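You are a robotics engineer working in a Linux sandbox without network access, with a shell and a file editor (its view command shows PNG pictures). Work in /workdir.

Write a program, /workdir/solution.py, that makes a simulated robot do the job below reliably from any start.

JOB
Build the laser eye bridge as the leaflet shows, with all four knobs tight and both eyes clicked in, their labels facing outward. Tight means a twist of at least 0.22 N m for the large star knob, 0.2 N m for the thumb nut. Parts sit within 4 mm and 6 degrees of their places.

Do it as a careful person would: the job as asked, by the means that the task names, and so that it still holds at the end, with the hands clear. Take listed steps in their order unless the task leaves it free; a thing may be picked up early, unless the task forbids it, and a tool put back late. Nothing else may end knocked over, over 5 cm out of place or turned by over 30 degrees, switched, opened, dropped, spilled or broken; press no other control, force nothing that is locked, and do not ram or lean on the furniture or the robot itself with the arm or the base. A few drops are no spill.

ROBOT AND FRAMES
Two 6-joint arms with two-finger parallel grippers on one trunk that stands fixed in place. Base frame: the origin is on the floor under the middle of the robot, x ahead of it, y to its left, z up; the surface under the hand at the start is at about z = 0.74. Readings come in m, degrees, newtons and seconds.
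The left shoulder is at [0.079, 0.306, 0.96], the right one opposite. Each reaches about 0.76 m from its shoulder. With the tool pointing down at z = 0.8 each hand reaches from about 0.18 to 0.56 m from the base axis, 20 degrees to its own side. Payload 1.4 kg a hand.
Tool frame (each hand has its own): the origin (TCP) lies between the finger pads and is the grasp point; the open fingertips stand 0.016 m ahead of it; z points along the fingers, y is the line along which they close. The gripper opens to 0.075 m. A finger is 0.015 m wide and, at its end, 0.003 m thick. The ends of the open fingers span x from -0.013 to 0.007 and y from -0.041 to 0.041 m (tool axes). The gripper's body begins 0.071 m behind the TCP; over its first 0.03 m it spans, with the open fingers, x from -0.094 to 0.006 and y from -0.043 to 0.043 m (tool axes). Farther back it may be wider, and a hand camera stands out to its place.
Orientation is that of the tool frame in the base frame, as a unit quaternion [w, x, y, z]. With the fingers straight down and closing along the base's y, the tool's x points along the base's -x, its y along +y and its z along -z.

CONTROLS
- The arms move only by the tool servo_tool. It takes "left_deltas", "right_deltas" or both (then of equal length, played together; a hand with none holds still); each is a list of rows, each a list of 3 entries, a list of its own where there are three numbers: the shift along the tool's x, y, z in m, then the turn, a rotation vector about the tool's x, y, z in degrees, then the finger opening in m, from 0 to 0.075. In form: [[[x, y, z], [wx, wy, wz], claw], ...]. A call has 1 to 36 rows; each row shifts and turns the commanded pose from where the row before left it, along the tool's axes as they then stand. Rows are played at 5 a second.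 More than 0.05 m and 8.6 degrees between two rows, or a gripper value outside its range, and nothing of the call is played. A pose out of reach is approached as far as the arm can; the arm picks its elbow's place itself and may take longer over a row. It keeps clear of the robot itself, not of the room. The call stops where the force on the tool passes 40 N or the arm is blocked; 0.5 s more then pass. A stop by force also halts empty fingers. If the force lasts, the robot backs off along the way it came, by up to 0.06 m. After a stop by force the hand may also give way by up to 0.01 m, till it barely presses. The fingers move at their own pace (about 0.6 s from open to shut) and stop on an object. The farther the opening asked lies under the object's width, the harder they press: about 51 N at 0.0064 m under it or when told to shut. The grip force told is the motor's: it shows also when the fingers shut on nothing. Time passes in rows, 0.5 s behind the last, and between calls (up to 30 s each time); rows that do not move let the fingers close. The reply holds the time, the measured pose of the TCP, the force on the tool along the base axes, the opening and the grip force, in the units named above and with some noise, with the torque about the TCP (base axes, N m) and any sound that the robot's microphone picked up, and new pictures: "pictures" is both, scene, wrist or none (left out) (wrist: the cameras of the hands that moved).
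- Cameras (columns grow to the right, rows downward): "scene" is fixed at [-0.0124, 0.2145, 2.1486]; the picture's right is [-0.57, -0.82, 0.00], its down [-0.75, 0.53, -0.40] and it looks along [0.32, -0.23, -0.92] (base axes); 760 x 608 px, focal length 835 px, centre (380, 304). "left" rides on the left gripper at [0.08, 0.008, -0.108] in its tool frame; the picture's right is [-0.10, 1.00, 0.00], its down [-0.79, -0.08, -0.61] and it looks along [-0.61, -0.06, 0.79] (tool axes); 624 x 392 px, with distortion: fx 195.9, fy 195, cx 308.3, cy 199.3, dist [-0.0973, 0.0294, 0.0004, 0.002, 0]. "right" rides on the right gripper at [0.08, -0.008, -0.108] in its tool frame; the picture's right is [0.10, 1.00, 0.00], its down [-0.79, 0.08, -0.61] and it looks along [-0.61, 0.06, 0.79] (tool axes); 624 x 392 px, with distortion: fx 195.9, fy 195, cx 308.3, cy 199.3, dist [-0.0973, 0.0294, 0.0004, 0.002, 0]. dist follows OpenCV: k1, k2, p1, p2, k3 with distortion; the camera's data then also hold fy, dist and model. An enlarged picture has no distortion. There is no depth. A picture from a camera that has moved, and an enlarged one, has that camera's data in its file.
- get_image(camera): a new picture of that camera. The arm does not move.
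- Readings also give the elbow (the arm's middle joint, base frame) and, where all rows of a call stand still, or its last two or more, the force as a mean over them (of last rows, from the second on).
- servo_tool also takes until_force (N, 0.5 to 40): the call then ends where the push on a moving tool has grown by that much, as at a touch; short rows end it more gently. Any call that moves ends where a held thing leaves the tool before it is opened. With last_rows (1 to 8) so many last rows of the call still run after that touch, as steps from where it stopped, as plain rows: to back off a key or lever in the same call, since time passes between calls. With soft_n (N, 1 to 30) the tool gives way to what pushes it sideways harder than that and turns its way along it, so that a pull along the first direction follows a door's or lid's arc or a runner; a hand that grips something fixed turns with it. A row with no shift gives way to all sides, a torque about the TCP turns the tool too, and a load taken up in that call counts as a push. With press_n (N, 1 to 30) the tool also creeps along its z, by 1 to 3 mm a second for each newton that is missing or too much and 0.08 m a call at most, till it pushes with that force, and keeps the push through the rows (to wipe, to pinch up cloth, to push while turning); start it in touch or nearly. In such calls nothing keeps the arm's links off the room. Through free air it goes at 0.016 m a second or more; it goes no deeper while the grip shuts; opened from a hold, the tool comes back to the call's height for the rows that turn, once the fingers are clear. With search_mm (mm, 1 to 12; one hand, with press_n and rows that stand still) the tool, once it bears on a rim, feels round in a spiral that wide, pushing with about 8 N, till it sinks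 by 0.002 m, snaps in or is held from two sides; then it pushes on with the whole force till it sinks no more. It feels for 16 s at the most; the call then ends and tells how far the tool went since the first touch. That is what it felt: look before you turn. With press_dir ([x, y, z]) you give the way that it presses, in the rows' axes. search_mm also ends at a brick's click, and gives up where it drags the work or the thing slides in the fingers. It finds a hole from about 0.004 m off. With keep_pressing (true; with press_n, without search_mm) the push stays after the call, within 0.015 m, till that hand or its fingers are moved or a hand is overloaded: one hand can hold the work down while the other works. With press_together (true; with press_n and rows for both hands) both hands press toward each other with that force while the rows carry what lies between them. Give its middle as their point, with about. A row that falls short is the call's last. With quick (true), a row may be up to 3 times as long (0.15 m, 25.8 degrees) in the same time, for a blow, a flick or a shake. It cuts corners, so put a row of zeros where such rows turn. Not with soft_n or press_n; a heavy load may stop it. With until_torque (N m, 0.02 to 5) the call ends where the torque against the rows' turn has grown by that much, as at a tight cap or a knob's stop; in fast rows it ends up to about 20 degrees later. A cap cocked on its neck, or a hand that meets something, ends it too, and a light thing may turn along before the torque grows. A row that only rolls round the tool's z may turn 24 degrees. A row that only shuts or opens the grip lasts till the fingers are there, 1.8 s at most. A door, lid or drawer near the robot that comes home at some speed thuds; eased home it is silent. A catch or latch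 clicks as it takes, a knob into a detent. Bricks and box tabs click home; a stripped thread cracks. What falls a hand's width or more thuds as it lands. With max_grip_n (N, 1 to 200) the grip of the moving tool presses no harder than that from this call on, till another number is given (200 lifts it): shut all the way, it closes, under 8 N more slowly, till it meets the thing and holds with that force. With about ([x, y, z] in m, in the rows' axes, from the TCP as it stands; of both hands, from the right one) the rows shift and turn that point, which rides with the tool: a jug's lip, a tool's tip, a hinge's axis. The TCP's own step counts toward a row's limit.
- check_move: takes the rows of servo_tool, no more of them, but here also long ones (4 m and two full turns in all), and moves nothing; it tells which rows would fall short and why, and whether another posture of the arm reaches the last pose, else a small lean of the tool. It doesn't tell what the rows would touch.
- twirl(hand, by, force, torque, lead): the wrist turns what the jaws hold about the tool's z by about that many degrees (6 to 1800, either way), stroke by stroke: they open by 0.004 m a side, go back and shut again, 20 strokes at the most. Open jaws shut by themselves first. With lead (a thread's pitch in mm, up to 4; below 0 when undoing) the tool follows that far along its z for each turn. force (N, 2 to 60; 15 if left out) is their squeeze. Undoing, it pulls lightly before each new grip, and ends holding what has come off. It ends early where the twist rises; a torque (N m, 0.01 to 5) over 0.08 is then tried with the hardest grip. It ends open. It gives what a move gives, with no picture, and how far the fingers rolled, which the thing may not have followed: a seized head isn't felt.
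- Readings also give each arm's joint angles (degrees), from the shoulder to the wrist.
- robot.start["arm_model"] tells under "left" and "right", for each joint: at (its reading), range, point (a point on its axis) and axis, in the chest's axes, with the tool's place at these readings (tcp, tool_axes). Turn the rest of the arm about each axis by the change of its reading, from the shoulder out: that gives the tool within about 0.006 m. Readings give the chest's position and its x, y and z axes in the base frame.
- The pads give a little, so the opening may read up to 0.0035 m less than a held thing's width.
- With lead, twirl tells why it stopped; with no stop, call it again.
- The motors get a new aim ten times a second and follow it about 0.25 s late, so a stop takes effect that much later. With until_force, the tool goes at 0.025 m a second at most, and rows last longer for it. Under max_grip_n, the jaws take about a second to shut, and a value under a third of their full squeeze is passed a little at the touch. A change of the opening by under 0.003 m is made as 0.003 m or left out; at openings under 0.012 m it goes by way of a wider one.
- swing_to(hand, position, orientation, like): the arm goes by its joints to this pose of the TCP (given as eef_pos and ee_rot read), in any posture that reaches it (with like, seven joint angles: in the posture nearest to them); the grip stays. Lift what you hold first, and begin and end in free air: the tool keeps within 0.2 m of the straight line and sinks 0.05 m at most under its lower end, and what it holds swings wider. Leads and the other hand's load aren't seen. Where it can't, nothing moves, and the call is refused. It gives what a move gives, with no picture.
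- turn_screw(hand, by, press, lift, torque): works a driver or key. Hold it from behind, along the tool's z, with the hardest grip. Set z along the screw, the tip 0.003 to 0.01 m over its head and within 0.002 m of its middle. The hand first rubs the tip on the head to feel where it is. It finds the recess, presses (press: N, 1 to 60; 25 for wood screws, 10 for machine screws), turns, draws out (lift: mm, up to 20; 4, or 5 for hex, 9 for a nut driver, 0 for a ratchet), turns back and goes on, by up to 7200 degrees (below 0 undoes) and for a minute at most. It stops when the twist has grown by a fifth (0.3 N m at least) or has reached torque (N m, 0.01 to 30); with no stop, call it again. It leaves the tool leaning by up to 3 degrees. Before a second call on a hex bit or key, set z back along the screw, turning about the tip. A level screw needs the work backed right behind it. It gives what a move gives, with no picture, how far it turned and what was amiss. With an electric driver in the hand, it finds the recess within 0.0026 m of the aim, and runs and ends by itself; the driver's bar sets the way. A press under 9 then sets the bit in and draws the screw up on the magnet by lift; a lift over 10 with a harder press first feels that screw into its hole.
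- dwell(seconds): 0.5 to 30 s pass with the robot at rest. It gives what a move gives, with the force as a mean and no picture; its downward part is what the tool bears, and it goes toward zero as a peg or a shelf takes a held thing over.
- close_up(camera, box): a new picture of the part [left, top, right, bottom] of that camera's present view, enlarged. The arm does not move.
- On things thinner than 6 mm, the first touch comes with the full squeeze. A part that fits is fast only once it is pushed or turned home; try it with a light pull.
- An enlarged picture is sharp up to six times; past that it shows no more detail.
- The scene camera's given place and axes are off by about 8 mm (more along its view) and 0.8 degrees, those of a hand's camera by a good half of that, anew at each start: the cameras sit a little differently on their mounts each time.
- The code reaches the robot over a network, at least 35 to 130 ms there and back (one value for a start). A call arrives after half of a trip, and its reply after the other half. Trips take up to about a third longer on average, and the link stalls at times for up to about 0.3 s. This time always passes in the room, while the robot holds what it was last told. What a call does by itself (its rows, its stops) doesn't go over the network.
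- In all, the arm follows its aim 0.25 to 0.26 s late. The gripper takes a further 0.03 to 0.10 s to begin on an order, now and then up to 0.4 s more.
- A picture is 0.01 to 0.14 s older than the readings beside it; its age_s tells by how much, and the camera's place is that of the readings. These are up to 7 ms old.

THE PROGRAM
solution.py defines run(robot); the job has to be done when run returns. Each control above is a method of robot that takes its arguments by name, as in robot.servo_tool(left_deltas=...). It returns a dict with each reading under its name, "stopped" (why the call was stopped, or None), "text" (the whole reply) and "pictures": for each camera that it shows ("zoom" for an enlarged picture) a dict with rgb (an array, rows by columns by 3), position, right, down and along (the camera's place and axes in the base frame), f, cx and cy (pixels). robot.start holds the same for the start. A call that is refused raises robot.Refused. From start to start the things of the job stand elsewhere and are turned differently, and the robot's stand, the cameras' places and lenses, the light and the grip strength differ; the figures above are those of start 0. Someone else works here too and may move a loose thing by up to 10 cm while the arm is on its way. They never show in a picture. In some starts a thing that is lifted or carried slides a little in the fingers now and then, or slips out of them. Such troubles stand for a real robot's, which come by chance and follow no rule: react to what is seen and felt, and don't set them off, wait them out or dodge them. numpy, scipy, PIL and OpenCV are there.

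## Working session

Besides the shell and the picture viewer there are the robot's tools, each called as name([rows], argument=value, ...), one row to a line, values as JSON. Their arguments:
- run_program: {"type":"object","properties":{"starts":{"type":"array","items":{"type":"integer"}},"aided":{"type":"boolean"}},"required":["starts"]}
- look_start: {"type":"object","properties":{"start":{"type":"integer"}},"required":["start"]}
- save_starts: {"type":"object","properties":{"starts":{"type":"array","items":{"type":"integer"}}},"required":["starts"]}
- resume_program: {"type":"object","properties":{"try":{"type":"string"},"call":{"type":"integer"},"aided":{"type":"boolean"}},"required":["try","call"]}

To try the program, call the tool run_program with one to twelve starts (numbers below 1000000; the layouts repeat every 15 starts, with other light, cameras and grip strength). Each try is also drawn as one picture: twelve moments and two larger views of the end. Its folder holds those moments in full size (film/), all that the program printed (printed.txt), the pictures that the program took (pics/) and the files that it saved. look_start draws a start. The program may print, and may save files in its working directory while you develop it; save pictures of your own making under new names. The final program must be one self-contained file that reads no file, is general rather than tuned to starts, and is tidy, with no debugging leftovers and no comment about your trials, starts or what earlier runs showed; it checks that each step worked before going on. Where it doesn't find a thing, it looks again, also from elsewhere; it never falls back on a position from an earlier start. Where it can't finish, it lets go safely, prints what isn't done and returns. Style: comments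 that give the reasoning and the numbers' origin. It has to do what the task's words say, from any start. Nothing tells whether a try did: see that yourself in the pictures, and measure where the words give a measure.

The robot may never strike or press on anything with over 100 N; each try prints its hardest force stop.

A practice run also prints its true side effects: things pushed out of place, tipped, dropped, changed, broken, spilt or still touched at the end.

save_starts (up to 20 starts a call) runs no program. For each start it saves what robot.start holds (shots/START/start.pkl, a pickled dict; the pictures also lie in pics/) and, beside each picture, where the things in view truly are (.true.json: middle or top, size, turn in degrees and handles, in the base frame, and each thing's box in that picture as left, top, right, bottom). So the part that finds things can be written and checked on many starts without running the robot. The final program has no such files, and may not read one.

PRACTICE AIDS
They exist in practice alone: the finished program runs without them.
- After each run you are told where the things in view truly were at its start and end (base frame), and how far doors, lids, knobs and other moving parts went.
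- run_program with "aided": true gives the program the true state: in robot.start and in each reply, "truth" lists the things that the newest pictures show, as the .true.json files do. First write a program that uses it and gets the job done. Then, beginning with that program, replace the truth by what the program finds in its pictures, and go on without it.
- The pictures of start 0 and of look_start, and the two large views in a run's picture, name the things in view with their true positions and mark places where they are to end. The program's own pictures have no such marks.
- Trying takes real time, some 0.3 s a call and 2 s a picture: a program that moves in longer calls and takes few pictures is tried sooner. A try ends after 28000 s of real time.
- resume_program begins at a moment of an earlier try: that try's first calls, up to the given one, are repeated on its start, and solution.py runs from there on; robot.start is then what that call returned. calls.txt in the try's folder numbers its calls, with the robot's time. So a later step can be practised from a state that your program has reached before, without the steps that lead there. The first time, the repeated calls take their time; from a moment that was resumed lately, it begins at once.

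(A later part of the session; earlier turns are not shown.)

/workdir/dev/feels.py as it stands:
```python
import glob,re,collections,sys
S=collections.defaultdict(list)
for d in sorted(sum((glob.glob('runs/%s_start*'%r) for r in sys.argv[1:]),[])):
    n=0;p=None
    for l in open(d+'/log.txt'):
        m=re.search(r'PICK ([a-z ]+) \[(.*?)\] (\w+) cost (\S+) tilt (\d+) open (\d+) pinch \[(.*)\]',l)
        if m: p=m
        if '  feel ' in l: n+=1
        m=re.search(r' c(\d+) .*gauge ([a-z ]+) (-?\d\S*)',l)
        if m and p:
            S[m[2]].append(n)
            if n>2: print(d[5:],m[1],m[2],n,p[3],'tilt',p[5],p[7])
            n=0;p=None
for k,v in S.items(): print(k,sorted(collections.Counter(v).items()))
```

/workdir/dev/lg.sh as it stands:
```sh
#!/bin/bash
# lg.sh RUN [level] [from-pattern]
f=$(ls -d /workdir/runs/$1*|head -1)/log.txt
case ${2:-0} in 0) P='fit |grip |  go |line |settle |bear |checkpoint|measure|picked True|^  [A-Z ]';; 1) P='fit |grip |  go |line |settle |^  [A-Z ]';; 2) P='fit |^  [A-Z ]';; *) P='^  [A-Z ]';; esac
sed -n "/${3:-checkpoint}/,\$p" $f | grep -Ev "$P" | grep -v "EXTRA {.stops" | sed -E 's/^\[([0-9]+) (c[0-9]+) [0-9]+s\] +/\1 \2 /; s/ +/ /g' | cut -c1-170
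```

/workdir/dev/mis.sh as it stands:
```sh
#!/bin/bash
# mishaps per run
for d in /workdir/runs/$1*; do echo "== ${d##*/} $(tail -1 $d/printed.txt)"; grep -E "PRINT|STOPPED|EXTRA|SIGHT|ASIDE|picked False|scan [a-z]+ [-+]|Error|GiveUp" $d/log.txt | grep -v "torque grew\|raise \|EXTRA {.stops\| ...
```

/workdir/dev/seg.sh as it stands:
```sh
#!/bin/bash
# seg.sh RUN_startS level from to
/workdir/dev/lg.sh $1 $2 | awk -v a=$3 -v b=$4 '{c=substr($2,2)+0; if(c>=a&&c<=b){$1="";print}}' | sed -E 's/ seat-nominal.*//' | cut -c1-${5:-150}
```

run_program(starts=[105,106,107,108,109,110,111,112,113,114,115,116])

```text
start 105: the program ran to its end; ended at 2317 s after 1344 calls; force stops 0; side effects: none; picture: runs/054_start105/film.png
truly, at the start (base frame, m): cross bar middle [0.665, -0.28, 0.754], turned -100.0 degrees; bridge post middle [0.63, 0.22, 0.823], turned -90.0 degrees; height spacer middle [0.45, 0.337, 0.749], turned -55.0 degrees; sensor hanger middle [0.31, -0.345, 0.769], turned -74.0 degrees; bridge post middle [0.63, 0.16, 0.823], turned -90.0 degrees; height spacer middle [0.31, 0.256, 0.749], turned -21.0 degrees; sensor hanger middle [0.319, -0.466, 0.769], turned -38.0 degrees; reflector strip middle [0.45, -0.437, 0.748], turned -104.0 degrees; large star knob middle [0.672, 0.023, 0.753], turned 63.0 degrees; thumb nut middle [0.553, 0.244, 0.753], turned -95.0 degrees; laser eye middle [0.558, -0.557, 0.748], turned -10.0 degrees; large star knob middle [0.461, 0.251, 0.753], turned 108.0 degrees; thumb nut middle [0.309, 0.096, 0.753], turned -121.0 degrees; laser eye middle [0.414, -0.272, 0.748], turned -101.0 degrees
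truly, at the end (base frame, m): cross bar middle [0.505, -0.101, 0.893], turned -90.0 degrees; bridge post middle [0.505, -0.225, 0.827], turned -91.0 degrees; height spacer middle [0.505, 0.024, 0.87], turned -145.0 degrees; sensor hanger middle [0.494, -0.056, 0.87], turned -90.0 degrees; bridge post middle [0.505, 0.025, 0.827], turned -91.0 degrees; height spacer middle [0.505, -0.226, 0.87], turned -82.0 degrees; sensor hanger middle [0.494, -0.146, 0.87], turned -90.0 degrees; reflector strip middle [0.482, -0.1, 0.756], turned 90.0 degrees; large star knob middle [0.505, 0.025, 0.908], turned 38.0 degrees; thumb nut middle [0.505, -0.056, 0.912], turned -123.0 degrees; laser eye middle [0.482, -0.056, 0.87], turned -89.0 degrees; large star knob middle [0.505, -0.225, 0.908], turned 66.0 degrees; thumb nut middle [0.505, -0.146, 0.912], turned 169.0 degrees; laser eye middle [0.482, -0.146, 0.87], turned -89.0 degrees
done 14

start 106: the program ran to its end; ended at 2317 s after 1407 calls; force stops 0; side effects: none; picture: runs/054_start106/film.png
truly, at the start (base frame, m): cross bar middle [0.523, -0.354, 0.754], turned -1.0 degrees; bridge post middle [0.63, 0.32, 0.823], turned -90.0 degrees; height spacer middle [0.587, 0.391, 0.749], turned -44.0 degrees; sensor hanger middle [0.442, -0.227, 0.769], turned -179.0 degrees; bridge post middle [0.63, 0.26, 0.823], turned -90.0 degrees; height spacer middle [0.734, 0.27, 0.749], turned 52.0 degrees; sensor hanger middle [0.353, -0.022, 0.769], turned 118.0 degrees; reflector strip middle [0.713, -0.452, 0.748], turned -174.0 degrees; large star knob middle [0.425, -0.02, 0.753], turned -99.0 degrees; thumb nut middle [0.434, 0.263, 0.753], turned -108.0 degrees; laser eye middle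 [0.36, -0.243, 0.748], turned 156.0 degrees; large star knob middle [0.349, 0.432, 0.753], turned -78.0 degrees; thumb nut middle [0.581, 0.16, 0.753], turned -92.0 degrees; laser eye middle [0.598, -0.122, 0.748], turned 33.0 degrees
truly, at the end (base frame, m): cross bar middle [0.505, 0.0, 0.893], turned 90.0 degrees; bridge post middle [0.505, -0.125, 0.827], turned -91.0 degrees; height spacer middle [0.505, -0.125, 0.87], turned -100.0 degrees; sensor hanger middle [0.493, 0.045, 0.87], turned -90.0 degrees; bridge post middle [0.505, 0.125, 0.827], turned -91.0 degrees; height spacer middle [0.504, 0.124, 0.87], turned 25.0 degrees; sensor hanger middle [0.494, -0.046, 0.87], turned -90.0 degrees; reflector strip middle [0.482, 0.0, 0.756], turned -90.0 degrees; large star knob middle [0.505, -0.125, 0.908], turned -72.0 degrees; thumb nut middle [0.505, 0.045, 0.912], turned 176.0 degrees; laser eye middle [0.482, -0.046, 0.87], turned -90.0 degrees; large star knob middle [0.505, 0.125, 0.908], turned -58.0 degrees; thumb nut middle [0.505, -0.045, 0.912], turned -77.0 degrees; laser eye middle [0.482, 0.045, 0.87], turned -90.0 degrees
done 14

start 107: the program ran to its end; ended at 2214 s after 1294 calls; force stops 0; side effects: none; picture: runs/054_start107/film.png
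truly, at the start (base frame, m): cross bar middle [0.675, -0.198, 0.754], turned 86.0 degrees; bridge post middle [0.63, 0.32, 0.823], turned -90.0 degrees; height spacer middle [0.357, 0.082, 0.749], turned -174.0 degrees; sensor hanger middle [0.536, -0.247, 0.769], turned -32.0 degrees; bridge post middle [0.63, 0.26, 0.823], turned -90.0 degrees; height spacer middle [0.604, 0.416, 0.749], turned 30.0 degrees; sensor hanger middle [0.564, -0.13, 0.769], turned 123.0 degrees; reflector strip middle [0.389, -0.473, 0.748], turned 136.0 degrees; large star knob middle [0.486, 0.276, 0.753], turned -149.0 degrees; thumb nut middle [0.432, 0.082, 0.753], turned 0.0 degrees; laser eye middle [0.237, -0.171, 0.748], turned 25.0 degrees; large star knob middle [0.535, 0.358, 0.753], turned -169.0 degrees; thumb nut middle [0.562, 0.231, 0.753], turned 74.0 degrees; laser eye middle [0.356, -0.147, 0.748], turned 157.0 degrees
truly, at the end (base frame, m): cross bar middle [0.505, -0.001, 0.893], turned 90.0 degrees; bridge post middle [0.505, -0.125, 0.827], turned -91.0 degrees; height spacer middle [0.505, -0.126, 0.87], turned 146.0 degrees; sensor hanger middle [0.494, -0.045, 0.87], turned -90.0 degrees; bridge post middle [0.505, 0.125, 0.827], turned -91.0 degrees; height spacer middle [0.504, 0.124, 0.87], turned 19.0 degrees; sensor hanger middle [0.494, 0.045, 0.87], turned -90.0 degrees; reflector strip middle [0.483, 0.0, 0.756], turned -90.0 degrees; large star knob middle [0.505, 0.125, 0.908], turned -179.0 degrees; thumb nut middle [0.505, 0.044, 0.912], turned 11.0 degrees; laser eye middle [0.483, -0.045, 0.87], turned -89.0 degrees; large star knob middle [0.505, -0.125, 0.908], turned 112.0 degrees; thumb nut middle [0.506, -0.046, 0.912], turned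 37.0 degrees; laser eye middle [0.482, 0.045, 0.87], turned -90.0 degrees
done 14

start 108: the program ran to its end; ended at 2287 s after 1355 calls; force stops 0; side effects: none; picture: runs/054_start108/film.png
truly, at the start (base frame, m): cross bar middle [0.628, -0.046, 0.754], turned 86.0 degrees; bridge post middle [0.63, 0.37, 0.823], turned -90.0 degrees; height spacer middle [0.396, 0.048, 0.749], turned 169.0 degrees; sensor hanger middle [0.735, -0.189, 0.769], turned 142.0 degrees; bridge post middle [0.63, 0.31, 0.823], turned -90.0 degrees; height spacer middle [0.531, 0.45, 0.749], turned -49.0 degrees; sensor hanger middle [0.421, -0.384, 0.769], turned 2.0 degrees; reflector strip middle [0.52, -0.203, 0.748], turned 162.0 degrees; large star knob middle [0.438, 0.19, 0.753], turned 134.0 degrees; thumb nut middle [0.373, 0.35, 0.753], turned -90.0 degrees; laser eye middle [0.622, -0.456, 0.748], turned -18.0 degrees; large star knob middle [0.607, 0.185, 0.753], turned 132.0 degrees; thumb nut middle [0.372, 0.395, 0.753], turned 167.0 degrees; laser eye middle [0.516, -0.415, 0.748], turned 144.0 degrees
truly, at the end (base frame, m): cross bar middle [0.505, 0.049, 0.893], turned 90.0 degrees; bridge post middle [0.505, -0.075, 0.827], turned -91.0 degrees; height spacer middle [0.506, -0.075, 0.87], turned 154.0 degrees; sensor hanger middle [0.494, 0.095, 0.87], turned -90.0 degrees; bridge post middle [0.505, 0.175, 0.827], turned -91.0 degrees; height spacer middle [0.505, 0.175, 0.87], turned -90.0 degrees; sensor hanger middle [0.493, 0.005, 0.87], turned -90.0 degrees; reflector strip middle [0.482, 0.05, 0.756], turned -90.0 degrees; large star knob middle [0.505, -0.075, 0.908], turned 94.0 degrees; thumb nut middle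 [0.505, 0.004, 0.912], turned -61.0 degrees; laser eye middle [0.482, 0.095, 0.87], turned -90.0 degrees; large star knob middle [0.505, 0.175, 0.908], turned 128.0 degrees; thumb nut middle [0.505, 0.094, 0.912], turned -173.0 degrees; laser eye middle [0.482, 0.005, 0.87], turned -90.0 degrees
done 14

start 109: the program ran to its end; ended at 2370 s after 1405 calls; force stops 0; side effects: none; picture: runs/054_start109/film.png
truly, at the start (base frame, m): cross bar middle [0.616, -0.102, 0.754], turned 83.0 degrees; bridge post middle [0.63, 0.32, 0.823], turned -90.0 degrees; height spacer middle [0.563, 0.277, 0.749], turned 45.0 degrees; sensor hanger middle [0.419, -0.14, 0.769], turned -75.0 degrees; bridge post middle [0.63, 0.26, 0.823], turned -90.0 degrees; height spacer middle [0.564, 0.164, 0.749], turned 34.0 degrees; sensor hanger middle [0.432, -0.324, 0.769], turned -168.0 degrees; reflector strip middle [0.328, -0.421, 0.748], turned -14.0 degrees; large star knob middle [0.339, 0.06, 0.753], turned -18.0 degrees; thumb nut middle [0.471, 0.47, 0.753], turned -156.0 degrees; laser eye middle [0.582, -0.392, 0.748], turned -98.0 degrees; large star knob middle [0.567, 0.081, 0.753], turned 12.0 degrees; thumb nut middle [0.398, 0.384, 0.753], turned 160.0 degrees; laser eye middle [0.704, -0.262, 0.748], turned 173.0 degrees
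truly, at the end (base frame, m): cross bar middle [0.505, -0.001, 0.893], turned 90.0 degrees; bridge post middle [0.505, -0.125, 0.827], turned -91.0 degrees; height spacer middle [0.506, -0.125, 0.87], turned -10.0 degrees; sensor hanger middle [0.494, 0.044, 0.87], turned -90.0 degrees; bridge post middle [0.505, 0.125, 0.827], turned -91.0 degrees; height spacer middle [0.504, 0.125, 0.87], turned 9.0 degrees; sensor hanger middle [0.494, -0.045, 0.87], turned -90.0 degrees; reflector strip middle [0.483, 0.0, 0.756], turned 90.0 degrees; large star knob middle [0.505, 0.125, 0.908], turned 59.0 degrees; thumb nut middle [0.505, -0.046, 0.912], turned 167.0 degrees; laser eye middle [0.482, -0.045, 0.87], turned -90.0 degrees; large star knob middle [0.505, -0.125, 0.908], turned -136.0 degrees; thumb nut middle [0.505, 0.044, 0.912], turned 177.0 degrees; laser eye middle [0.482, 0.044, 0.87], turned -90.0 degrees
solution.py:2924: UserWarning: Gimbal lock detected. Setting third angle to zero since it is not possible to uniquely determine all angles.
  h=lambda *a,**k:g(f,*a,**k)
done 14

start 110: the program ran to its end; ended at 2386 s after 1516 calls; force stops 0; side effects: none; picture: runs/054_start110/film.png
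truly, at the start (base frame, m): cross bar middle [0.619, -0.218, 0.754], turned -67.0 degrees; bridge post middle [0.63, 0.42, 0.823], turned -90.0 degrees; height spacer middle [0.574, 0.131, 0.749], turned -69.0 degrees; sensor hanger middle [0.583, -0.406, 0.769], turned -148.0 degrees; bridge post middle [0.63, 0.36, 0.823], turned -90.0 degrees; height spacer middle [0.276, 0.366, 0.749], turned 129.0 degrees; sensor hanger middle [0.262, 0.053, 0.769], turned 70.0 degrees; reflector strip middle [0.436, -0.24, 0.748], turned 176.0 degrees; large star knob middle [0.583, 0.275, 0.753], turned 101.0 degrees; thumb nut middle [0.624, 0.223, 0.753], turned 16.0 degrees; laser eye middle [0.342, -0.061, 0.748], turned 79.0 degrees; large star knob middle [0.418, 0.556, 0.753], turned -55.0 degrees; thumb nut middle [0.555, 0.34, 0.753], turned -128.0 degrees; laser eye middle [0.395, -0.173, 0.748], turned -107.0 degrees
truly, at the end (base frame, m): cross bar middle [0.505, 0.099, 0.893], turned -90.0 degrees; bridge post middle [0.505, 0.225, 0.827], turned -91.0 degrees; height spacer middle [0.504, -0.025, 0.87], turned -100.0 degrees; sensor hanger middle [0.493, 0.055, 0.87], turned -90.0 degrees; bridge post middle [0.505, -0.025, 0.827], turned -91.0 degrees; height spacer middle [0.505, 0.225, 0.87], turned -17.0 degrees; sensor hanger middle [0.493, 0.144, 0.87], turned -90.0 degrees; reflector strip middle [0.482, 0.1, 0.756], turned -90.0 degrees; large star knob middle [0.505, -0.025, 0.908], turned 107.0 degrees; thumb nut middle [0.505, 0.144, 0.912], turned 10.0 degrees; laser eye middle [0.482, 0.055, 0.87], turned -90.0 degrees; large star knob middle [0.505, 0.225, 0.908], turned -110.0 degrees; thumb nut middle [0.505, 0.054, 0.912], turned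 -176.0 degrees; laser eye middle [0.482, 0.144, 0.87], turned -90.0 degrees
done 14

start 111: the program ran to its end; ended at 2502 s after 1440 calls; force stops 0; side effects: none; picture: runs/054_start111/film.png
truly, at the start (base frame, m): cross bar middle [0.619, -0.233, 0.754], turned -87.0 degrees; bridge post middle [0.63, 0.27, 0.823], turned -90.0 degrees; height spacer middle [0.408, -0.043, 0.749], turned 44.0 degrees; sensor hanger middle [0.756, -0.32, 0.769], turned -125.0 degrees; bridge post middle [0.63, 0.21, 0.823], turned -90.0 degrees; height spacer middle [0.672, 0.084, 0.749], turned 17.0 degrees; sensor hanger middle [0.362, -0.464, 0.769], turned -42.0 degrees; reflector strip middle [0.675, -0.447, 0.748], turned -81.0 degrees; large star knob middle [0.436, 0.423, 0.753], turned 68.0 degrees; thumb nut middle [0.283, 0.147, 0.753], turned 177.0 degrees; laser eye middle [0.47, -0.495, 0.748], turned 70.0 degrees; large star knob middle [0.597, 0.076, 0.753], turned 16.0 degrees; thumb nut middle [0.551, 0.28, 0.753], turned -154.0 degrees; laser eye middle [0.545, -0.31, 0.748], turned -12.0 degrees
truly, at the end (base frame, m): cross bar middle [0.505, -0.051, 0.893], turned -90.0 degrees; bridge post middle [0.505, -0.175, 0.827], turned -91.0 degrees; height spacer middle [0.506, -0.176, 0.87], turned 15.0 degrees; sensor hanger middle [0.493, -0.005, 0.87], turned -90.0 degrees; bridge post middle [0.505, 0.075, 0.827], turned -91.0 degrees; height spacer middle [0.505, 0.074, 0.87], turned 8.0 degrees; sensor hanger middle [0.493, -0.097, 0.87], turned -90.0 degrees; reflector strip middle [0.483, -0.05, 0.756], turned 90.0 degrees; large star knob middle [0.505, -0.175, 0.908], turned -81.0 degrees; thumb nut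 middle [0.505, -0.096, 0.912], turned 113.0 degrees; laser eye middle [0.482, -0.097, 0.87], turned -90.0 degrees; large star knob middle [0.505, 0.075, 0.908], turned 46.0 degrees; thumb nut middle [0.505, -0.006, 0.912], turned 170.0 degrees; laser eye middle [0.482, -0.005, 0.87], turned -90.0 degrees
done 14

start 112: the program ran to its end; ended at 2355 s after 1374 calls; force stops 0; side effects: none; picture: runs/054_start112/film.png
truly, at the start (base frame, m): cross bar middle [0.626, -0.08, 0.754], turned 75.0 degrees; bridge post middle [0.63, 0.27, 0.823], turned -90.0 degrees; height spacer middle [0.552, 0.299, 0.749], turned -128.0 degrees; sensor hanger middle [0.442, -0.122, 0.769], turned -86.0 degrees; bridge post middle [0.63, 0.21, 0.823], turned -90.0 degrees; height spacer middle [0.343, 0.282, 0.749], turned -56.0 degrees; sensor hanger middle [0.602, -0.322, 0.769], turned -30.0 degrees; reflector strip middle [0.338, -0.34, 0.748], turned 55.0 degrees; large star knob middle [0.419, 0.047, 0.753], turned 86.0 degrees; thumb nut middle [0.627, 0.343, 0.753], turned -20.0 degrees; laser eye middle [0.371, -0.228, 0.748], turned 122.0 degrees; large star knob middle [0.421, 0.218, 0.753], turned 2.0 degrees; thumb nut middle [0.476, 0.34, 0.753], turned 88.0 degrees; laser eye middle [0.534, -0.424, 0.748], turned 47.0 degrees
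truly, at the end (base frame, m): cross bar middle [0.504, -0.05, 0.893], turned 90.0 degrees; bridge post middle [0.505, -0.175, 0.827], turned -91.0 degrees; height spacer middle [0.505, 0.075, 0.87], turned -173.0 degrees; sensor hanger middle [0.493, -0.096, 0.87], turned -90.0 degrees; bridge post middle [0.505, 0.075, 0.827], turned -91.0 degrees; height spacer middle [0.504, -0.175, 0.87], turned -73.0 degrees; sensor hanger middle [0.493, -0.005, 0.87], turned -90.0 degrees; reflector strip middle [0.483, -0.05, 0.756], turned -90.0 degrees; large star knob middle [0.505, -0.175, 0.908], turned 103.0 degrees; thumb nut middle [0.504, -0.095, 0.912], turned -13.0 degrees; laser eye middle [0.481, -0.096, 0.87], turned -90.0 degrees; large star knob middle [0.505, 0.075, 0.908], turned 55.0 degrees; thumb nut middle [0.505, -0.005, 0.912], turned -7.0 degrees; laser eye middle [0.482, -0.005, 0.87], turned -91.0 degrees
done 14

start 113: the program ran to its end; ended at 2209 s after 1345 calls; force stops 0; side effects: none; picture: runs/054_start113/film.png
truly, at the start (base frame, m): cross bar middle [0.345, 0.086, 0.754], turned -84.0 degrees; bridge post middle [0.63, 0.42, 0.823], turned -90.0 degrees; height spacer middle [0.564, 0.223, 0.749], turned 147.0 degrees; sensor hanger middle [0.489, -0.425, 0.769], turned -51.0 degrees; bridge post middle [0.63, 0.36, 0.823], turned -90.0 degrees; height spacer middle [0.679, 0.275, 0.749], turned 72.0 degrees; sensor hanger middle [0.455, -0.103, 0.769], turned -22.0 degrees; reflector strip middle [0.443, -0.286, 0.748], turned 69.0 degrees; large star knob middle [0.426, 0.11, 0.753], turned -17.0 degrees; thumb nut middle [0.525, 0.43, 0.753], turned -111.0 degrees; laser eye middle [0.762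, -0.323, 0.748], turned -75.0 degrees; large star knob middle [0.579, 0.173, 0.753], turned 83.0 degrees; thumb nut middle [0.741, 0.272, 0.753], turned 42.0 degrees; laser eye middle [0.556, -0.092, 0.748], turned -113.0 degrees
truly, at the end (base frame, m): cross bar middle [0.505, 0.099, 0.893], turned -90.0 degrees; bridge post middle [0.505, 0.225, 0.827], turned -92.0 degrees; height spacer middle [0.504, 0.224, 0.87], turned 154.0 degrees; sensor hanger middle [0.493, 0.145, 0.87], turned -90.0 degrees; bridge post middle [0.505, -0.025, 0.827], turned 179.0 degrees; height spacer middle [0.505, -0.024, 0.87], turned 26.0 degrees; sensor hanger middle [0.494, 0.055, 0.87], turned -90.0 degrees; reflector strip middle [0.482, 0.1, 0.756], turned 90.0 degrees; large star knob middle [0.505, -0.025, 0.908], turned -4.0 degrees; thumb nut middle [0.505, 0.054, 0.912], turned 174.0 degrees; laser eye middle [0.482, 0.145, 0.87], turned -90.0 degrees; large star knob middle [0.505, 0.225, 0.908], turned 124.0 degrees; thumb nut middle [0.505, 0.144, 0.912], turned -5.0 degrees; laser eye middle [0.482, 0.055, 0.87], turned -90.0 degrees
done 14

start 114: the program ran to its end; ended at 2223 s after 1312 calls; force stops 0; side effects: none; picture: runs/054_start114/film.png
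truly, at the start (base frame, m): cross bar middle [0.662, -0.242, 0.754], turned 3.0 degrees; bridge post middle [0.63, 0.42, 0.823], turned -90.0 degrees; height spacer middle [0.599, 0.532, 0.749], turned 154.0 degrees; sensor hanger middle [0.422, -0.265, 0.769], turned -178.0 degrees; bridge post middle [0.63, 0.36, 0.823], turned -90.0 degrees; height spacer middle [0.251, 0.452, 0.749], turned 88.0 degrees; sensor hanger middle [0.585, -0.342, 0.769], turned 93.0 degrees; reflector strip middle [0.405, -0.138, 0.748], turned 153.0 degrees; large star knob middle [0.594, 0.244, 0.753], turned 141.0 degrees; thumb nut middle [0.382, 0.141, 0.753], turned 107.0 degrees; laser eye middle [0.562, -0.103, 0.748], turned -9.0 degrees; large star knob middle [0.566, 0.144, 0.753], turned -147.0 degrees; thumb nut middle [0.442, 0.299, 0.753], turned -46.0 degrees; laser eye middle [0.405, 0.016, 0.748], turned -127.0 degrees
truly, at the end (base frame, m): cross bar middle [0.505, 0.099, 0.893], turned 90.0 degrees; bridge post middle [0.505, 0.225, 0.827], turned -91.0 degrees; height spacer middle [0.504, -0.025, 0.87], turned 91.0 degrees; sensor hanger middle [0.493, 0.054, 0.87], turned -90.0 degrees; bridge post middle [0.505, -0.025, 0.827], turned 179.0 degrees; height spacer middle [0.504, 0.225, 0.87], turned -76.0 degrees; sensor hanger middle [0.493, 0.145, 0.87], turned -90.0 degrees; reflector strip middle [0.483, 0.1, 0.756], turned 90.0 degrees; large star knob middle [0.505, 0.225, 0.908], turned 128.0 degrees; thumb nut middle [0.505, 0.144, 0.912], turned 61.0 degrees; laser eye middle [0.482, 0.145, 0.87], turned -90.0 degrees; large star knob middle [0.505, -0.025, 0.908], turned 155.0 degrees; thumb nut middle [0.504, 0.054, 0.912], turned -5.0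 degrees; laser eye middle [0.481, 0.054, 0.87], turned -90.0 degrees
done 14

start 115: the program ran to its end; ended at 2372 s after 1377 calls; force stops 0; side effects: none; picture: runs/054_start115/film.png
truly, at the start (base frame, m): cross bar middle [0.698, -0.297, 0.754], turned -106.0 degrees; bridge post middle [0.63, 0.42, 0.823], turned -90.0 degrees; height spacer middle [0.545, 0.503, 0.749], turned -38.0 degrees; sensor hanger middle [0.416, 0.013, 0.769], turned 172.0 degrees; bridge post middle [0.63, 0.36, 0.823], turned -90.0 degrees; height spacer middle [0.597, 0.114, 0.749], turned 66.0 degrees; sensor hanger middle [0.477, -0.179, 0.769], turned -65.0 degrees; reflector strip middle [0.559, -0.338, 0.748], turned 56.0 degrees; large star knob middle [0.474, 0.361, 0.753], turned -66.0 degrees; thumb nut middle [0.357, 0.172, 0.753], turned -75.0 degrees; laser eye middle [0.38, -0.106, 0.748], turned -136.0 degrees; large star knob middle [0.66, 0.498, 0.753], turned 24.0 degrees; thumb nut middle [0.595, 0.215, 0.753], turned -179.0 degrees; laser eye middle [0.227, -0.124, 0.748], turned -179.0 degrees
truly, at the end (base frame, m): cross bar middle [0.505, 0.101, 0.893], turned -90.0 degrees; bridge post middle [0.505, 0.225, 0.827], turned -91.0 degrees; height spacer middle [0.505, -0.025, 0.87], turned -102.0 degrees; sensor hanger middle [0.493, 0.145, 0.87], turned -90.0 degrees; bridge post middle [0.505, -0.025, 0.827], turned 179.0 degrees; height spacer middle [0.505, 0.225, 0.87], turned 71.0 degrees; sensor hanger middle [0.494, 0.055, 0.87], turned -90.0 degrees; reflector strip middle [0.483, 0.1, 0.756], turned 90.0 degrees; large star knob middle [0.505, -0.025, 0.908], turned -76.0 degrees; thumb nut middle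 [0.505, 0.056, 0.912], turned -4.0 degrees; laser eye middle [0.482, 0.145, 0.87], turned -90.0 degrees; large star knob middle [0.505, 0.225, 0.908], turned 0.0 degrees; thumb nut middle [0.505, 0.146, 0.912], turned -177.0 degrees; laser eye middle [0.482, 0.055, 0.87], turned -90.0 degrees
done 14

start 116: the program ran to its end; ended at 2676 s after 1565 calls; force stops 0; side effects: none; picture: runs/054_start116/film.png
truly, at the start (base frame, m): cross bar middle [0.662, -0.182, 0.754], turned -81.0 degrees; bridge post middle [0.63, 0.27, 0.823], turned -90.0 degrees; height spacer middle [0.562, 0.029, 0.749], turned 51.0 degrees; sensor hanger middle [0.571, -0.185, 0.769], turned 23.0 degrees; bridge post middle [0.63, 0.21, 0.823], turned -90.0 degrees; height spacer middle [0.418, 0.07, 0.749], turned -70.0 degrees; sensor hanger middle [0.517, -0.393, 0.769], turned 111.0 degrees; reflector strip middle [0.406, -0.328, 0.748], turned -33.0 degrees; large star knob middle [0.598, 0.103, 0.753], turned -12.0 degrees; thumb nut middle [0.459, 0.302, 0.753], turned 159.0 degrees; laser eye middle [0.406, -0.083, 0.748], turned -105.0 degrees; large star knob middle [0.66, 0.107, 0.753], turned 33.0 degrees; thumb nut middle [0.351, 0.088, 0.753], turned -41.0 degrees; laser eye middle [0.54, -0.278, 0.748], turned 123.0 degrees
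truly, at the end (base frame, m): cross bar middle [0.505, -0.051, 0.893], turned -90.0 degrees; bridge post middle [0.505, -0.175, 0.827], turned -91.0 degrees; height spacer middle [0.505, 0.074, 0.87], turned 64.0 degrees; sensor hanger middle [0.493, -0.005, 0.87], turned -90.0 degrees; bridge post middle [0.505, 0.075, 0.827], turned -91.0 degrees; height spacer middle [0.505, -0.175, 0.87], turned -141.0 degrees; sensor hanger middle [0.494, -0.095, 0.87], turned -90.0 degrees; reflector strip middle [0.483, -0.05, 0.756], turned 90.0 degrees; large star knob middle [0.505, -0.175, 0.908], turned 170.0 degrees; thumb nut middle [0.505, -0.006, 0.912], turned 178.0 degrees; laser eye middle [0.482, -0.095, 0.87], turned -90.0 degrees; large star knob middle [0.505, 0.075, 0.908], turned 15.0 degrees; thumb nut middle [0.505, -0.096, 0.912], turned -59.0 degrees; laser eye middle [0.482, -0.005, 0.87], turned -90.0 degrees
done 14
```

```bash
cd /workdir; timeout 60 dev/mis.sh 054 82 | cut -c1-170; python dev/feels.py 054
```

```text
== 054_start105 done 14
c1226 EXTRA {'heard': 'snap'} x2
== 054_start106 done 14
c92 ASIDE reflector strip
c114 scan right +reflector strip [ 310. -163. 749.] up[-0. 0. 1.]
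c148 the reflector strip is the wrong way round
c937 a pose is out of reach
c944 the left hand did not get there (it fell short of its aim)
c1297 EXTRA {'heard': 'snap'} x2
== 054_start107 done 14
c249 SIGHT spacer False [0.00 0.00 0.00 | 0.00 0.00 0.00] pic 0
c254 scan scene +spacer [659. 388. 749.] up[0. 0. 1.]
c1211 EXTRA {'heard': 'snap'} x2
== 054_start108 done 14
c676 the hanger has slid in the fingers
c1238 EXTRA {'heard': 'snap'} x2
== 054_start109 done 14
c290 SIGHT spacer False [0.00 0.00 0.00 | 0.00 0.00 0.00] pic 0
c296 scan scene +spacer [560. 235. 749.] up[ 0. -0. 1.]
c523 SIGHT star knob False [0.00 0.00 0.00 | 0.00 0.00 0.00] pic 0
c533 scan right +star knob [335. 54. 758.] up[-0. -0. 1.]
c840 a pose is out of reach
c847 the left hand did not get there (it fell short of its aim)
c1290 EXTRA {'heard': 'snap'}
c1314 the laser eye has slid in the fingers
c1398 EXTRA {'heard': 'snap'}
== 054_start110 done 14
c138 the reflector strip does not sit in its place
c380 scan scene -hanger [ 581. -406. 759.] +hanger [ 532. -348. 757.] up[ 0. -0.9 0.5]
c727 the hanger has slid in the fingers
c1418 EXTRA {'heard': 'snap'} x2
== 054_start111 done 14
c1355 EXTRA {'heard': 'snap'} x2
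== 054_start112 done 14
c1259 EXTRA {'heard': 'snap'} x2
== 054_start113 done 14
c505 SIGHT star knob False [0.00 0.00 0.00 | 0.00 0.00 0.00] pic 0
c509 scan scene +star knob [625. 189. 757.] up[0. 0. 1.]
c1255 EXTRA {'heard': 'snap'}
c1296 SIGHT laser eye True [5.84 -2.27 1.48 | -2.60 -1.94 0.12] pic 515
c1338 EXTRA {'heard': 'snap'}
== 054_start114 done 14
c1223 EXTRA {'heard': 'snap'} x2
== 054_start115 done 14
c1262 EXTRA {'heard': 'snap'}
c1285 STOPPED servo_tool stopped in row 6 (right hand): the held thing left the tool
c1286 the right hand did not get there (stopped in row 6 (right hand): the held thing left the tool
c1293 scan scene +laser eye [ 670. -569. 760.] up[-1. 0. -0.]
c1296 SIGHT laser eye False [0.00 0.00 0.00 | 0.00 0.00 0.00] pic 0
c1299 scan scene +laser eye [ 379. -106. 750.] up[-0. 1. 0.]
c1370 EXTRA {'heard': 'snap'}
== 054_start116 done 14
c135 the post has slid in the fingers
c280 STOPPED servo_tool stopped in row 7 (right hand): the held thing left the tool
c281 the right hand did not get there (stopped in row 7 (right hand): the held thing left the tool
c285 scan scene +cross bar [ 697. -213. 748.] up[-0. -1. -0.]
c304 scan right +cross bar [ 632. -203. 748.] up[ 0. -1. 0.]
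c308 SIGHT cross bar True [20.04 -23.07 1.53 | -34.26 176.60 0.06] pic 139
c321 scan right +cross bar [ 634. -224. 748.] up[ 0. -1. 0.]
c321 the cross bar is out of reach
c332 scan right +cross bar [ 636. -225. 749.] up[ 0. -1. -0.]
c332 the cross bar is out of reach
c345 scan right +cross bar [ 633. -235. 764.] up[-0. -0.2 -1. ]
c375 scan right +cross bar [ 332. -440. 748.] up[-0. -1. -0.]
c389 the cross bar has slid in the fingers
c1443 EXTRA {'heard': 'snap'}
c1451 SIGHT laser eye False [0.00 0.00 0.00 | 0.00 0.00 0.00] pic 0
c1454 scan scene +laser eye [ 462. -288. 749.] up[-0. -1. 0.]
c1558 EXTRA {'heard': 'snap'}
054_start106 796 hanger 3 right tilt 25 -0.  0. 54.
reflector strip [(0, 12), (1, 1)]
post [(0, 21), (1, 3)]
spacer [(0, 23), (1, 1)]
cross bar [(0, 9), (1, 3)]
star knob [(1, 22), (2, 2)]
hanger [(0, 19), (1, 2), (2, 2), (3, 1)]
thumb nut [(1, 23), (2, 1)]
laser eye [(0, 18), (1, 6)]
```

```bash
cd /workdir && sed -n 1,95p src/80_screw.py
```

```text
# ----------------------------------------------------------------------------------------------
# Fastening: knobs are screwed down, eyes are pressed home
# ----------------------------------------------------------------------------------------------

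PITCH = 1.25 * MM
# A seated knob resists by 0.02 N m more with each degree. About 0.1 N m of a reading is the wrist's
# own friction, so this reading is well over the 0.22 N m that the job asks for.
TIGHT = 0.5
# Where the upper pad meets an eye, in the eye's frame; the fingertip then stays 6 mm short of the hanger's web.
EYE_TOP = np.array([0, -6, 50]) * MM
STACK = (51 + POCKET_FLOOR) * MM            # from there to the hanger's underside, while the eye sits on its catch


class Fastening(Joining):
    def wrench(self, thing):
        """The best arm, its tool pose at the start of a stroke, and the stroke: a whole number of lobes.

        The arms cannot point straight down this far out, so the leaning hand swings round the knob.
        """
        kind, obstacles = thing.kind, Obstacles(self.bench.obstacles([thing]).rows[1:])
        upright = frame(p=thing.T[:3, 3]) @ turn(2, np.arctan2(thing.T[1, 0], thing.T[0, 0]))
        tools = (upright @ turn(2, -np.arange(0, 360, 10) * DEG))[:, None] @ kind.grasps[kind.costs == 0]
        options = []
        for arm in self.bench.arms:
            costs = strain(arm, tools, kind.widths[0] + RELEASE, shift(z=np.array([-0.008, 0.01])), obstacles, True)
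            for steps in (6, 12, 18):
                worst = np.max([np.roll(costs, -step, 0) for step in range(steps + 1)], 0)
                best = np.unravel_index(worst.argmin(), worst.shape)
                options.append((worst[best] + 24 / steps, arm, tools[best], steps * 10 * DEG))
        cost, *best = min(options, key=lambda option: option[0])
        if np.isinf(cost):
            raise Mishap("no hand can turn the %s" % kind.name)
        return best

    def screw_down(self, seat):
        bench, thing, home = self.bench, seat.thing, seat.home
        (arm, tool, stroke), flats, assumed = self.wrench(thing), thing.kind.widths[0], thing.T
        bench.go(arm, self.above(arm, tool, flats + RELEASE), flats + RELEASE)
        height = self.gauge(arm, seat)
        if height is None:              # hidden from here; the grip will tell whether it is there
            thing.T, height = assumed, assumed[2, 3] - home[2, 3]
        axis = thing.T[:3, 3]
        tool = frame(p=axis - assumed[:3, 3]) @ tool
        arm.line(tool)
        arm.settle(tool, spread(1, 1.5), rounds=3)

        def poses(start, end, step):
            angles = np.linspace(start, end, 2 + int(abs(end - start) / step))[1:]
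            return about(axis, turn(2, -angles)) @ tool

        def angle():
            return -difference(arm.tool, about(axis, turn(2, -stroke / 2)) @ tool)[5] + stroke / 2

        tight, descent = False, PITCH * stroke / (2 * np.pi)
        for count in range(int((height + 2 * PITCH) / descent) + 2):
            # 3 mm under the knob's width, the grip is half as hard as it can be and slips before it can do harm.
            arm.grip(flats - 3 * MM)
            if arm.reply[arm.name + "_finger_force"] < 3:
                arm.grip(flats + RELEASE)
                thing.loose = True
                raise Mishap("the %s is not between the fingers" % thing.kind.name)
            arm.aim = arm.links
            watch = {"until_torque": 0.12} if height < PITCH + descent else {}      # a watched turn is slow
            if arm.bear_down(poses(0, stroke, 7 * DEG), TOUCH * (count < 3), **watch) or arm.twist > TIGHT / 2:
                tight = self.tighten(arm, stroke - angle())
            arm.relax()
            arm.grip(flats + RELEASE)
            if tight:
                break
            sunk = min(descent, max(height, 0))
            height, axis, tool = height - sunk, axis - sunk * UP, shift(z=-sunk) @ tool
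            arm.aim = arm.links
            arm.drive(arm.paced(np.vstack([arm.links, arm.true.links(poses(angle(), 0, 15 * DEG))]), 1.15))
        closing = arm.tool[:3, 1]
        thing.T = frame(p=axis) @ turn(2, np.arctan2(-closing[0], closing[1]))
        seen = self.inspect(seat, arm)
        height = height if seen is None else seen
        thing.T = frame(thing.T[:3, :3], home[:3, 3] + height * UP)
        if not tight or height > 2 * MM:
            raise Mishap("the %s is not tight yet" % thing.kind.name)
        seat.done = True

    @staticmethod
    def tighten(arm, room_left):
        """Turns on with the hardest grip, in steps that add 0.3 N m at the most. True once the knob is tight."""
        arm.grip(0)
        arm.aim, start, twists = arm.links, arm.tool, []
        for angle in np.arange(2 * DEG, min(room_left + 8 * DEG, 50 * DEG), 2 * DEG):
            arm.bear_down([about(place(start, PINCH), turn(2, -angle)) @ start], 0)
            twists.append(arm.twist)
            if arm.twist > TIGHT:
                return True
        # A weak grip slips before that; four readings over 0.4 N m prove as much.
        return sum(twist > 0.8 * TIGHT for twist in twists) >= 4
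```

```bash
cd /workdir && dev/seg.sh 054_start106 2 76 160 140 | grep -v "settle\|bear 2.5\|checkpoint\| grip " | head -70; echo; dev/seg.sh 054_start106 2 925 952 150 | grep -v "^ c[0-9]* fit"
```

```text
 c76 scan scene
 c77 go right [-10. 56. 58. 47. -20. -81.] err [ 0.03 -0.34 0.1 -0.2 -0.06 0.4 ] 32s
 c78 votes reflector strip [1. 0.] 0.20/0.06 pic 2
 c79 scan scene
 c79 PICK reflector strip [ 712.17 -454.62 748.41] right cost 6.0 tilt 35 open 42 pinch [-55. -0. 16.]
 c81 go right [-18. 67. 47. 31. -15. -18.] err [-0.04 -0.39 0.13 -0.02 0.13 -0.39] 5s
 c83 line err [2.08 -1.11 0.06 | -0.36 -0.32 -0.03] F [-4.4, 1.4, 1.5] sag [-0.06 0.12 -0.02 0.02 -0.06 -0.09]
 c85 line err [-0.71 0.70 -1.64 | 0.27 0.17 -0.04] F [-6.9, 2.3, 0.8] sag [-0.06 0.16 0.03 0.03 -0.11 -0.05]
 c91 line err [3.52 -0.98 10.45 | -0.27 -0.92 -0.02] F [-1.3, 0.4, -2.7] sag [-0.04 -0.16 0.05 -0.27 -0.04 -0.06]
 c92 picked True moved [-0.14 1.07 0.01 | -0.09 0.18 0.18] in hand pinch [-56.19 0.02 10.34]
 c92 ASIDE reflector strip
 c93 go right [ 3. 16. 128. 42. -37. -67.] err [-0.17 -0.04 -0.13 -0.37 -0. -0.37] 6s
 c107 line err [-0.51 -0.07 -0.44 | -0.00 0.08 0.02] F [-1.0, 0.4, -0.4] sag [ 0.02 -0.13 0.12 -0.17 -0.04 0.05]
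 c108 scan scene
 c109 go right [-52. 5. 96. 69. -1. -7.] err [-0.05 -0.35 0.12 0.04 0.02 0.15] 5s
 c110 scan scene
 c112 go right [32. 51. 78. 68. 2. 10.] err [-0.06 0.14 -0.41 -0.35 0. 0.05] 6s
 c114 scan right +reflector strip [ 310. -163. 749.] up[-0. 0. 1.]
 c115 go right [27. 45. 87. 67. 10. 33.] err [ 0.09 0.23 0.09 -0.13 -0.02 -0.08] 3s
 c116 votes reflector strip [1. 0.] 0.22/0.06 pic 8
 c117 scan scene
 c117 PICK reflector strip [ 310.63 -163.18 749.15] left cost 3.8 tilt 30 open 42 pinch [35. 0. 16.]
 c118 go right [-52. 5. 96. 69. -1. -7.] err [-0.05 -0.36 0.37 0.11 -0.25 -0.09] 4s
 c120 go left [-55. 47. 82. 30. 23. 48.] err [-0.06 -0.8 0.77 -0.14 0.02 -0.06] 12s
 c122 line err [-0.90 1.11 -0.51 | 0.04 0.48 -0.19] F [-1.7, 4.6, 0.7] sag [-0.04 0.32 -0.62 0.3 0.05 0.01]
 c124 line err [-0.42 -0.11 -0.35 | 0.12 0.11 0.05] F [-1.7, 0.8, 1.0] sag [-0.05 0.35 -0.66 0.34 0.05 -0.02]
 c127 line err [0.01 0.36 3.67 | -0.30 -0.11 0.23] F [1.0, -1.0, -2.2] sag [-0.05 0.02 -0.51 0.29 0.05 -0.2 ]
 c128 picked True moved [-2.00 0.39 0.34 | 0.26 0.06 -0.01] in hand pinch [35.53 0.07 16.09]
 c129 go left [-28. 47. 77. 40. 26. 61.] err [ 0.03 -0.19 -0.25 0.04 -0.03 -0.03] 4s
 c131 line err [-0.22 0.10 -2.05 | 0.13 -0.03 -0.33] F [-0.7, 0.6, 0.6] sag [-0.06 0.16 -0.44 0.27 0.06 0.01]
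 c134 votes reflector strip [1. 0.] 0.08/0.06 pic 17
 c134 measure: part-home [-7.90 -1.75 16.45 | -0.14 0.15 0.28] depth 4.8
 c135 line err [0.35 0.27 -1.06 | -0.02 0.00 0.01] F [-4.5, 1.2, 0.9] sag [-0.05 0.2 -0.45 0.27 0.08 0.03]
 c138 votes reflector strip [1. 0.] 0.07/0.06 pic 24
 c138 measure: part-home [1.63 0.17 9.80 | -0.11 -0.32 -0.01] depth 4.8
 c144 votes reflector strip [1. 0.] 0.07/0.06 pic 31
 c144 measure: part-home [1.58 -1.22 9.23 | -0.50 -0.45 -0.09] depth 4.8
 c148 votes reflector strip [-1. 0.] 0.06/0.06 pic 38
 c148 PRINT Step not done, as the reflector strip is the wrong way round; trying again.
 c150 line err [0.72 -0.16 4.31 | -0.14 -0.22 0.07] F [-1.2, -0.5, -2.5] sag [-0.05 0.21 -0.66 0.68 0.06 0.03]
 c150 PUT reflector strip (270.0 -140.0 740.0 | 100.0 0.0 0.0)
 c151 go left [-61. 33. 105. 12. 9. 18.] err [ 0.1 0.13 -0.43 1.14 0.07 0.33] 4s
 c153 line err [-0.79 2.86 -0.74 | 0.08 0.19 0.15] F [0.3, 1.7, 1.3] sag [ 0.07 0.08 -0.1 -0.34 0.2 -0.02]
 c159 line err [-0.15 0.28 2.23 | 0.03 0.05 0.27] F [-0.1, -0.2, -1.9] sag [ 0.07 -0.02 -0.11 -0.14 0.04 -0.18]
 c160 put True [0.60 -5.20 2.18 | -0.02 0.35 -0.27]

 c926 measure: part-home [0.93 -0.81 13.27 | 0.34 -0.87 -0.69] depth 9.0
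 c928 bear 2.5 err [-3.32 2.31 -0.28 | 0.57 0.63 -0.25] F [-4.1, 4.6, 2.2] tw 0.01 w 23.8
 c929 bear 2.5 err [0.54 -0.39 -1.39 | -0.20 0.24 0.20] F [6.9, -4.3, 2.7] tw -0.05 w 23.8
 c930 bear 2.5 err [-6.92 3.86 -1.67 | 0.06 1.78 0.03] F [-7.4, 6.4, 2.4] tw -0.01 w 23.8
 c931 bear 2.5 err [1.09 0.62 -1.49 | -0.23 0.25 0.41] F [5.5, -4.3, 1.6] tw 0.03 w 23.8
 c932 bear 2.5 err [-5.42 -1.99 -1.55 | -0.22 0.92 -0.43] F [-4.5, 2.7, 2.4] tw 0.02 w 23.8
 c933 bear 2.5 err [0.33 6.07 -1.42 | -0.05 1.01 1.29] F [-3.8, 6.2, 1.0] tw -0.09 w 23.8
 c934 bear 2.5 err [-2.74 2.14 -1.58 | -0.18 1.16 0.60] F [-1.7, 1.1, 4.5] tw 0.13 w 23.8
 c934 feel [-3.21 2.10 -1.65 | -0.18 1.16 0.60]
 c936 measure: part-home [-1.73 1.21 8.80 | 0.12 0.28 -0.27] depth 9.0
 c937 bear 2.5 err [0.81 0.59 -0.34 | -0.34 0.24 0.18] F [0.5, -0.1, 2.9] tw 0.05 w 23.8
 c937 PRINT Step not done, as a pose is out of reach; trying again.
 c942 grip 27.3 -> 27.7 0.1 moved [0.89 -0.48 4.90 | -0.28 -0.50 -0.00]
 c944 grip 35.8 -> 35.6 0.1 moved [-0.43 0.50 -2.54 | 0.17 0.35 0.02]
 c944 PRINT Step not done, as the left hand did not get there (it fell short of its aim); trying again.
 c945 === checkpoint 945 thumb nut
 c945 === checkpoint 945 thumb nut
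 c947 grip 75.0 -> 74.5 0.0 moved [0.02 -0.04 -0.03 | -0.02 -0.01 -0.01]
 c947 go left [-51. 54. 32. 62. -2. 5.] err [-0.02 -0.58 0.27 -0.5 -0.12 0.11] 5s
 c949 gauge thumb nut 9.0 [0.20 -0.11 7.79 | 0.07 -0.31 -70.09]
 c949 === checkpoint 949 thumb nut
 c949 SCREW thumb nut right tilt 55 stroke 120
 c950 go left [52. 5. 96. 69. 1. 7.] err [ 0.05 -0.18 -0.03 0.35 0.4 0.13] 7s
 c951 grip 36.2 -> 35.6 0.1 moved [-0.98 -0.86 0.12 | -0.03 -0.04 -0.02]
 c952 go right [ 17. 36. 69. 49. -54. -60.] err [-0.36 0.15 -0.18 0.38 -0.37 -0.58] 13s
```

```bash
cd /workdir && dev/seg.sh 054_start106 2 895 926 150 | grep "PICK\|picked\| go "; dev/seg.sh 054_start109 2 800 852 150 | grep "PICK\|picked\| go \|PRINT\|c839\|c840\|grip\|gauge"; sed -n '/^Marking\|^def patch\|^LABEL\|^WINDOW\|^PATTERN\|^def marking/,+3p' src/30_things.py | head -40; python dev/at.py 054_106:78:-1 054_106:116:-1 054_106:134:-1 054_106:148:-1; dev/seg.sh 054_start106 2 160 230 140 | grep "votes\|PICK\|gauge"
```

```text
 c900 PICK thumb nut [580.4 157.83 755.72] left cost 2.6 tilt 45 open 42 pinch [-0. -0. 21.]
 c902 go left [-7. 45. 79. 26. 35. 47.] err [ 0.41 -0.08 0.02 -0.98 -1.39 0.06] 7s
 c913 picked True moved [-1.36 1.45 -0.08 | -0.21 0.07 1.28] in hand pinch [-1.27 -1.91 20.29]
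 c914 go left [-40. 32. 74. 28. -8. -5.] err [ 0.14 -0.27 0. -0.04 -0.2 0.14] 4s
 c801 grip 49.5 -> 49.1 0.1 moved [1.91 -0.89 1.41 | -0.22 -0.57 0.03]
 c803 grip 58.0 -> 58.1 0.1 moved [0.74 -0.28 0.56 | -0.13 -0.17 0.04]
 c805 gauge hanger 0.2 [0.58 -0.56 0.72 | 0.04 -0.00 1.70]
 c807 PICK thumb nut [464.98 463.87 755.54] left cost 2.2 tilt 45 open 42 pinch [-0. -0. 21.]
 c808 grip 42.2 -> 42.1 0.0 moved [0.78 -0.58 3.42 | -0.35 -0.46 0.01]
 c809 go left [ 30. 29. 123. -12. 26. 26.] err [-0.15 0.78 -0.91 0.39 -0.54 -0.44] 8s
 c818 grip 0.0 -> 23.4 54.8 moved [0.30 -0.90 0.19 | -0.22 -0.11 -0.24]
 c820 picked True moved [-1.22 1.65 0.75 | 0.07 -0.28 -0.11] in hand pinch [ 0.48 -1.18 21.34]
 c821 go left [-40. 30. 77. 25. -6. -10.] err [ 0.57 -0.48 1.11 -0.16 0.63 0.51] 6s
 c839 measure: part-home [-1.34 1.41 8.69 | -0.11 0.64 0.02] depth 9.0
 c840 bear 2.5 err [0.99 -0.01 0.25 | -0.47 -0.23 0.24] F [-10.0, 5.0, -0.6] tw 0.01 w 23.4
 c840 PRINT Step not done, as a pose is out of reach; trying again.
 c845 grip 26.9 -> 26.5 0.2 moved [0.01 -0.16 2.30 | -0.05 -0.16 0.00]
 c847 grip 35.4 -> 35.5 0.1 moved [-1.23 0.86 -2.21 | 0.25 0.49 0.02]
 c847 PRINT Step not done, as the left hand did not get there (it fell short of its aim); trying again.
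 c850 grip 75.0 -> 74.5 0.1 moved [-0.04 0.04 -0.02 | -0.00 0.00 0.00]
 c850 go left [-31. 50. 40. 60. 42. -13.] err [-0.1 0.13 0.73 -0.41 0.01 -0.04] 6s
 c852 gauge thumb nut 8.8 [1.10 -0.72 9.16 | -0.23 -0.33 -68.99]
def marking(pairs, normal, tint, least):
    return Marking(np.swapaxes(pairs, 0, 1) * MM, normal, np.array(tint), least)


Marking = namedtuple("Marking", "points normal tint least")
PATTERN = marking([((x, y, 15), (x, np.sign(y) * 10.3, 15)) for x in np.arange(-58, 59, 2.3) for y in (-5, -2, 2, 5)],
                  UP, (-1, 1, 0), 0.06)
LABEL = marking([((x, -8.5, z), (x, -8.5, 50 - z)) for x in range(-10, 11, 4) for z in (32, 36, 40)],
WINDOW = marking([((x, y, 0), (np.sign(x) * 16.5, y, 0)) for x in (-9, -5, 5, 9) for y in (-2, -1, 0, 1, 2)],
                 -UP, (1, -0.5, -0.5), 0.15)
BASE = Kind("base", "grey", base_shape(),
            [(0, -7.5, 0, PLATE_TOP, 320, 94, False), (0, FRAME_Y, 0, FRAME_TOP, 150, 34, False)]
054_106:78:-1 votes reflector strip [1. 0.] 0.20/0.06 pic 2
054_106:116:-1 votes reflector strip [1. 0.] 0.22/0.06 pic 8
054_106:134:-1 fit seat q 0.62 n 864 [-0.05 1.45 0.40 | -0.00 -0.00 -0.00] pic 18
054_106:148:-1 votes reflector strip [-1.  0.] 0.06/0.06 pic 38
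 c164 votes reflector strip [1. 0.] 0.16/0.06 pic 42
 c165 PICK reflector strip [ 271.69 -145. 749.47] left cost 3.4 tilt 35 open 42 pinch [-0. -0. 16.]
 c182 votes reflector strip [1. 0.] 0.11/0.06 pic 51
 c186 votes reflector strip [1. 0.] 0.11/0.06 pic 58
 c190 votes reflector strip [1. 0.] 0.11/0.06 pic 65
 c198 gauge reflector strip 0.6 [-0.92 1.06 1.15 | 0.00 0.18 -0.18]
 c201 PICK post [631.38 318.54 810.88] left cost 2.3 tilt 55 open 37 pinch [ 0. -0. 88.]
```

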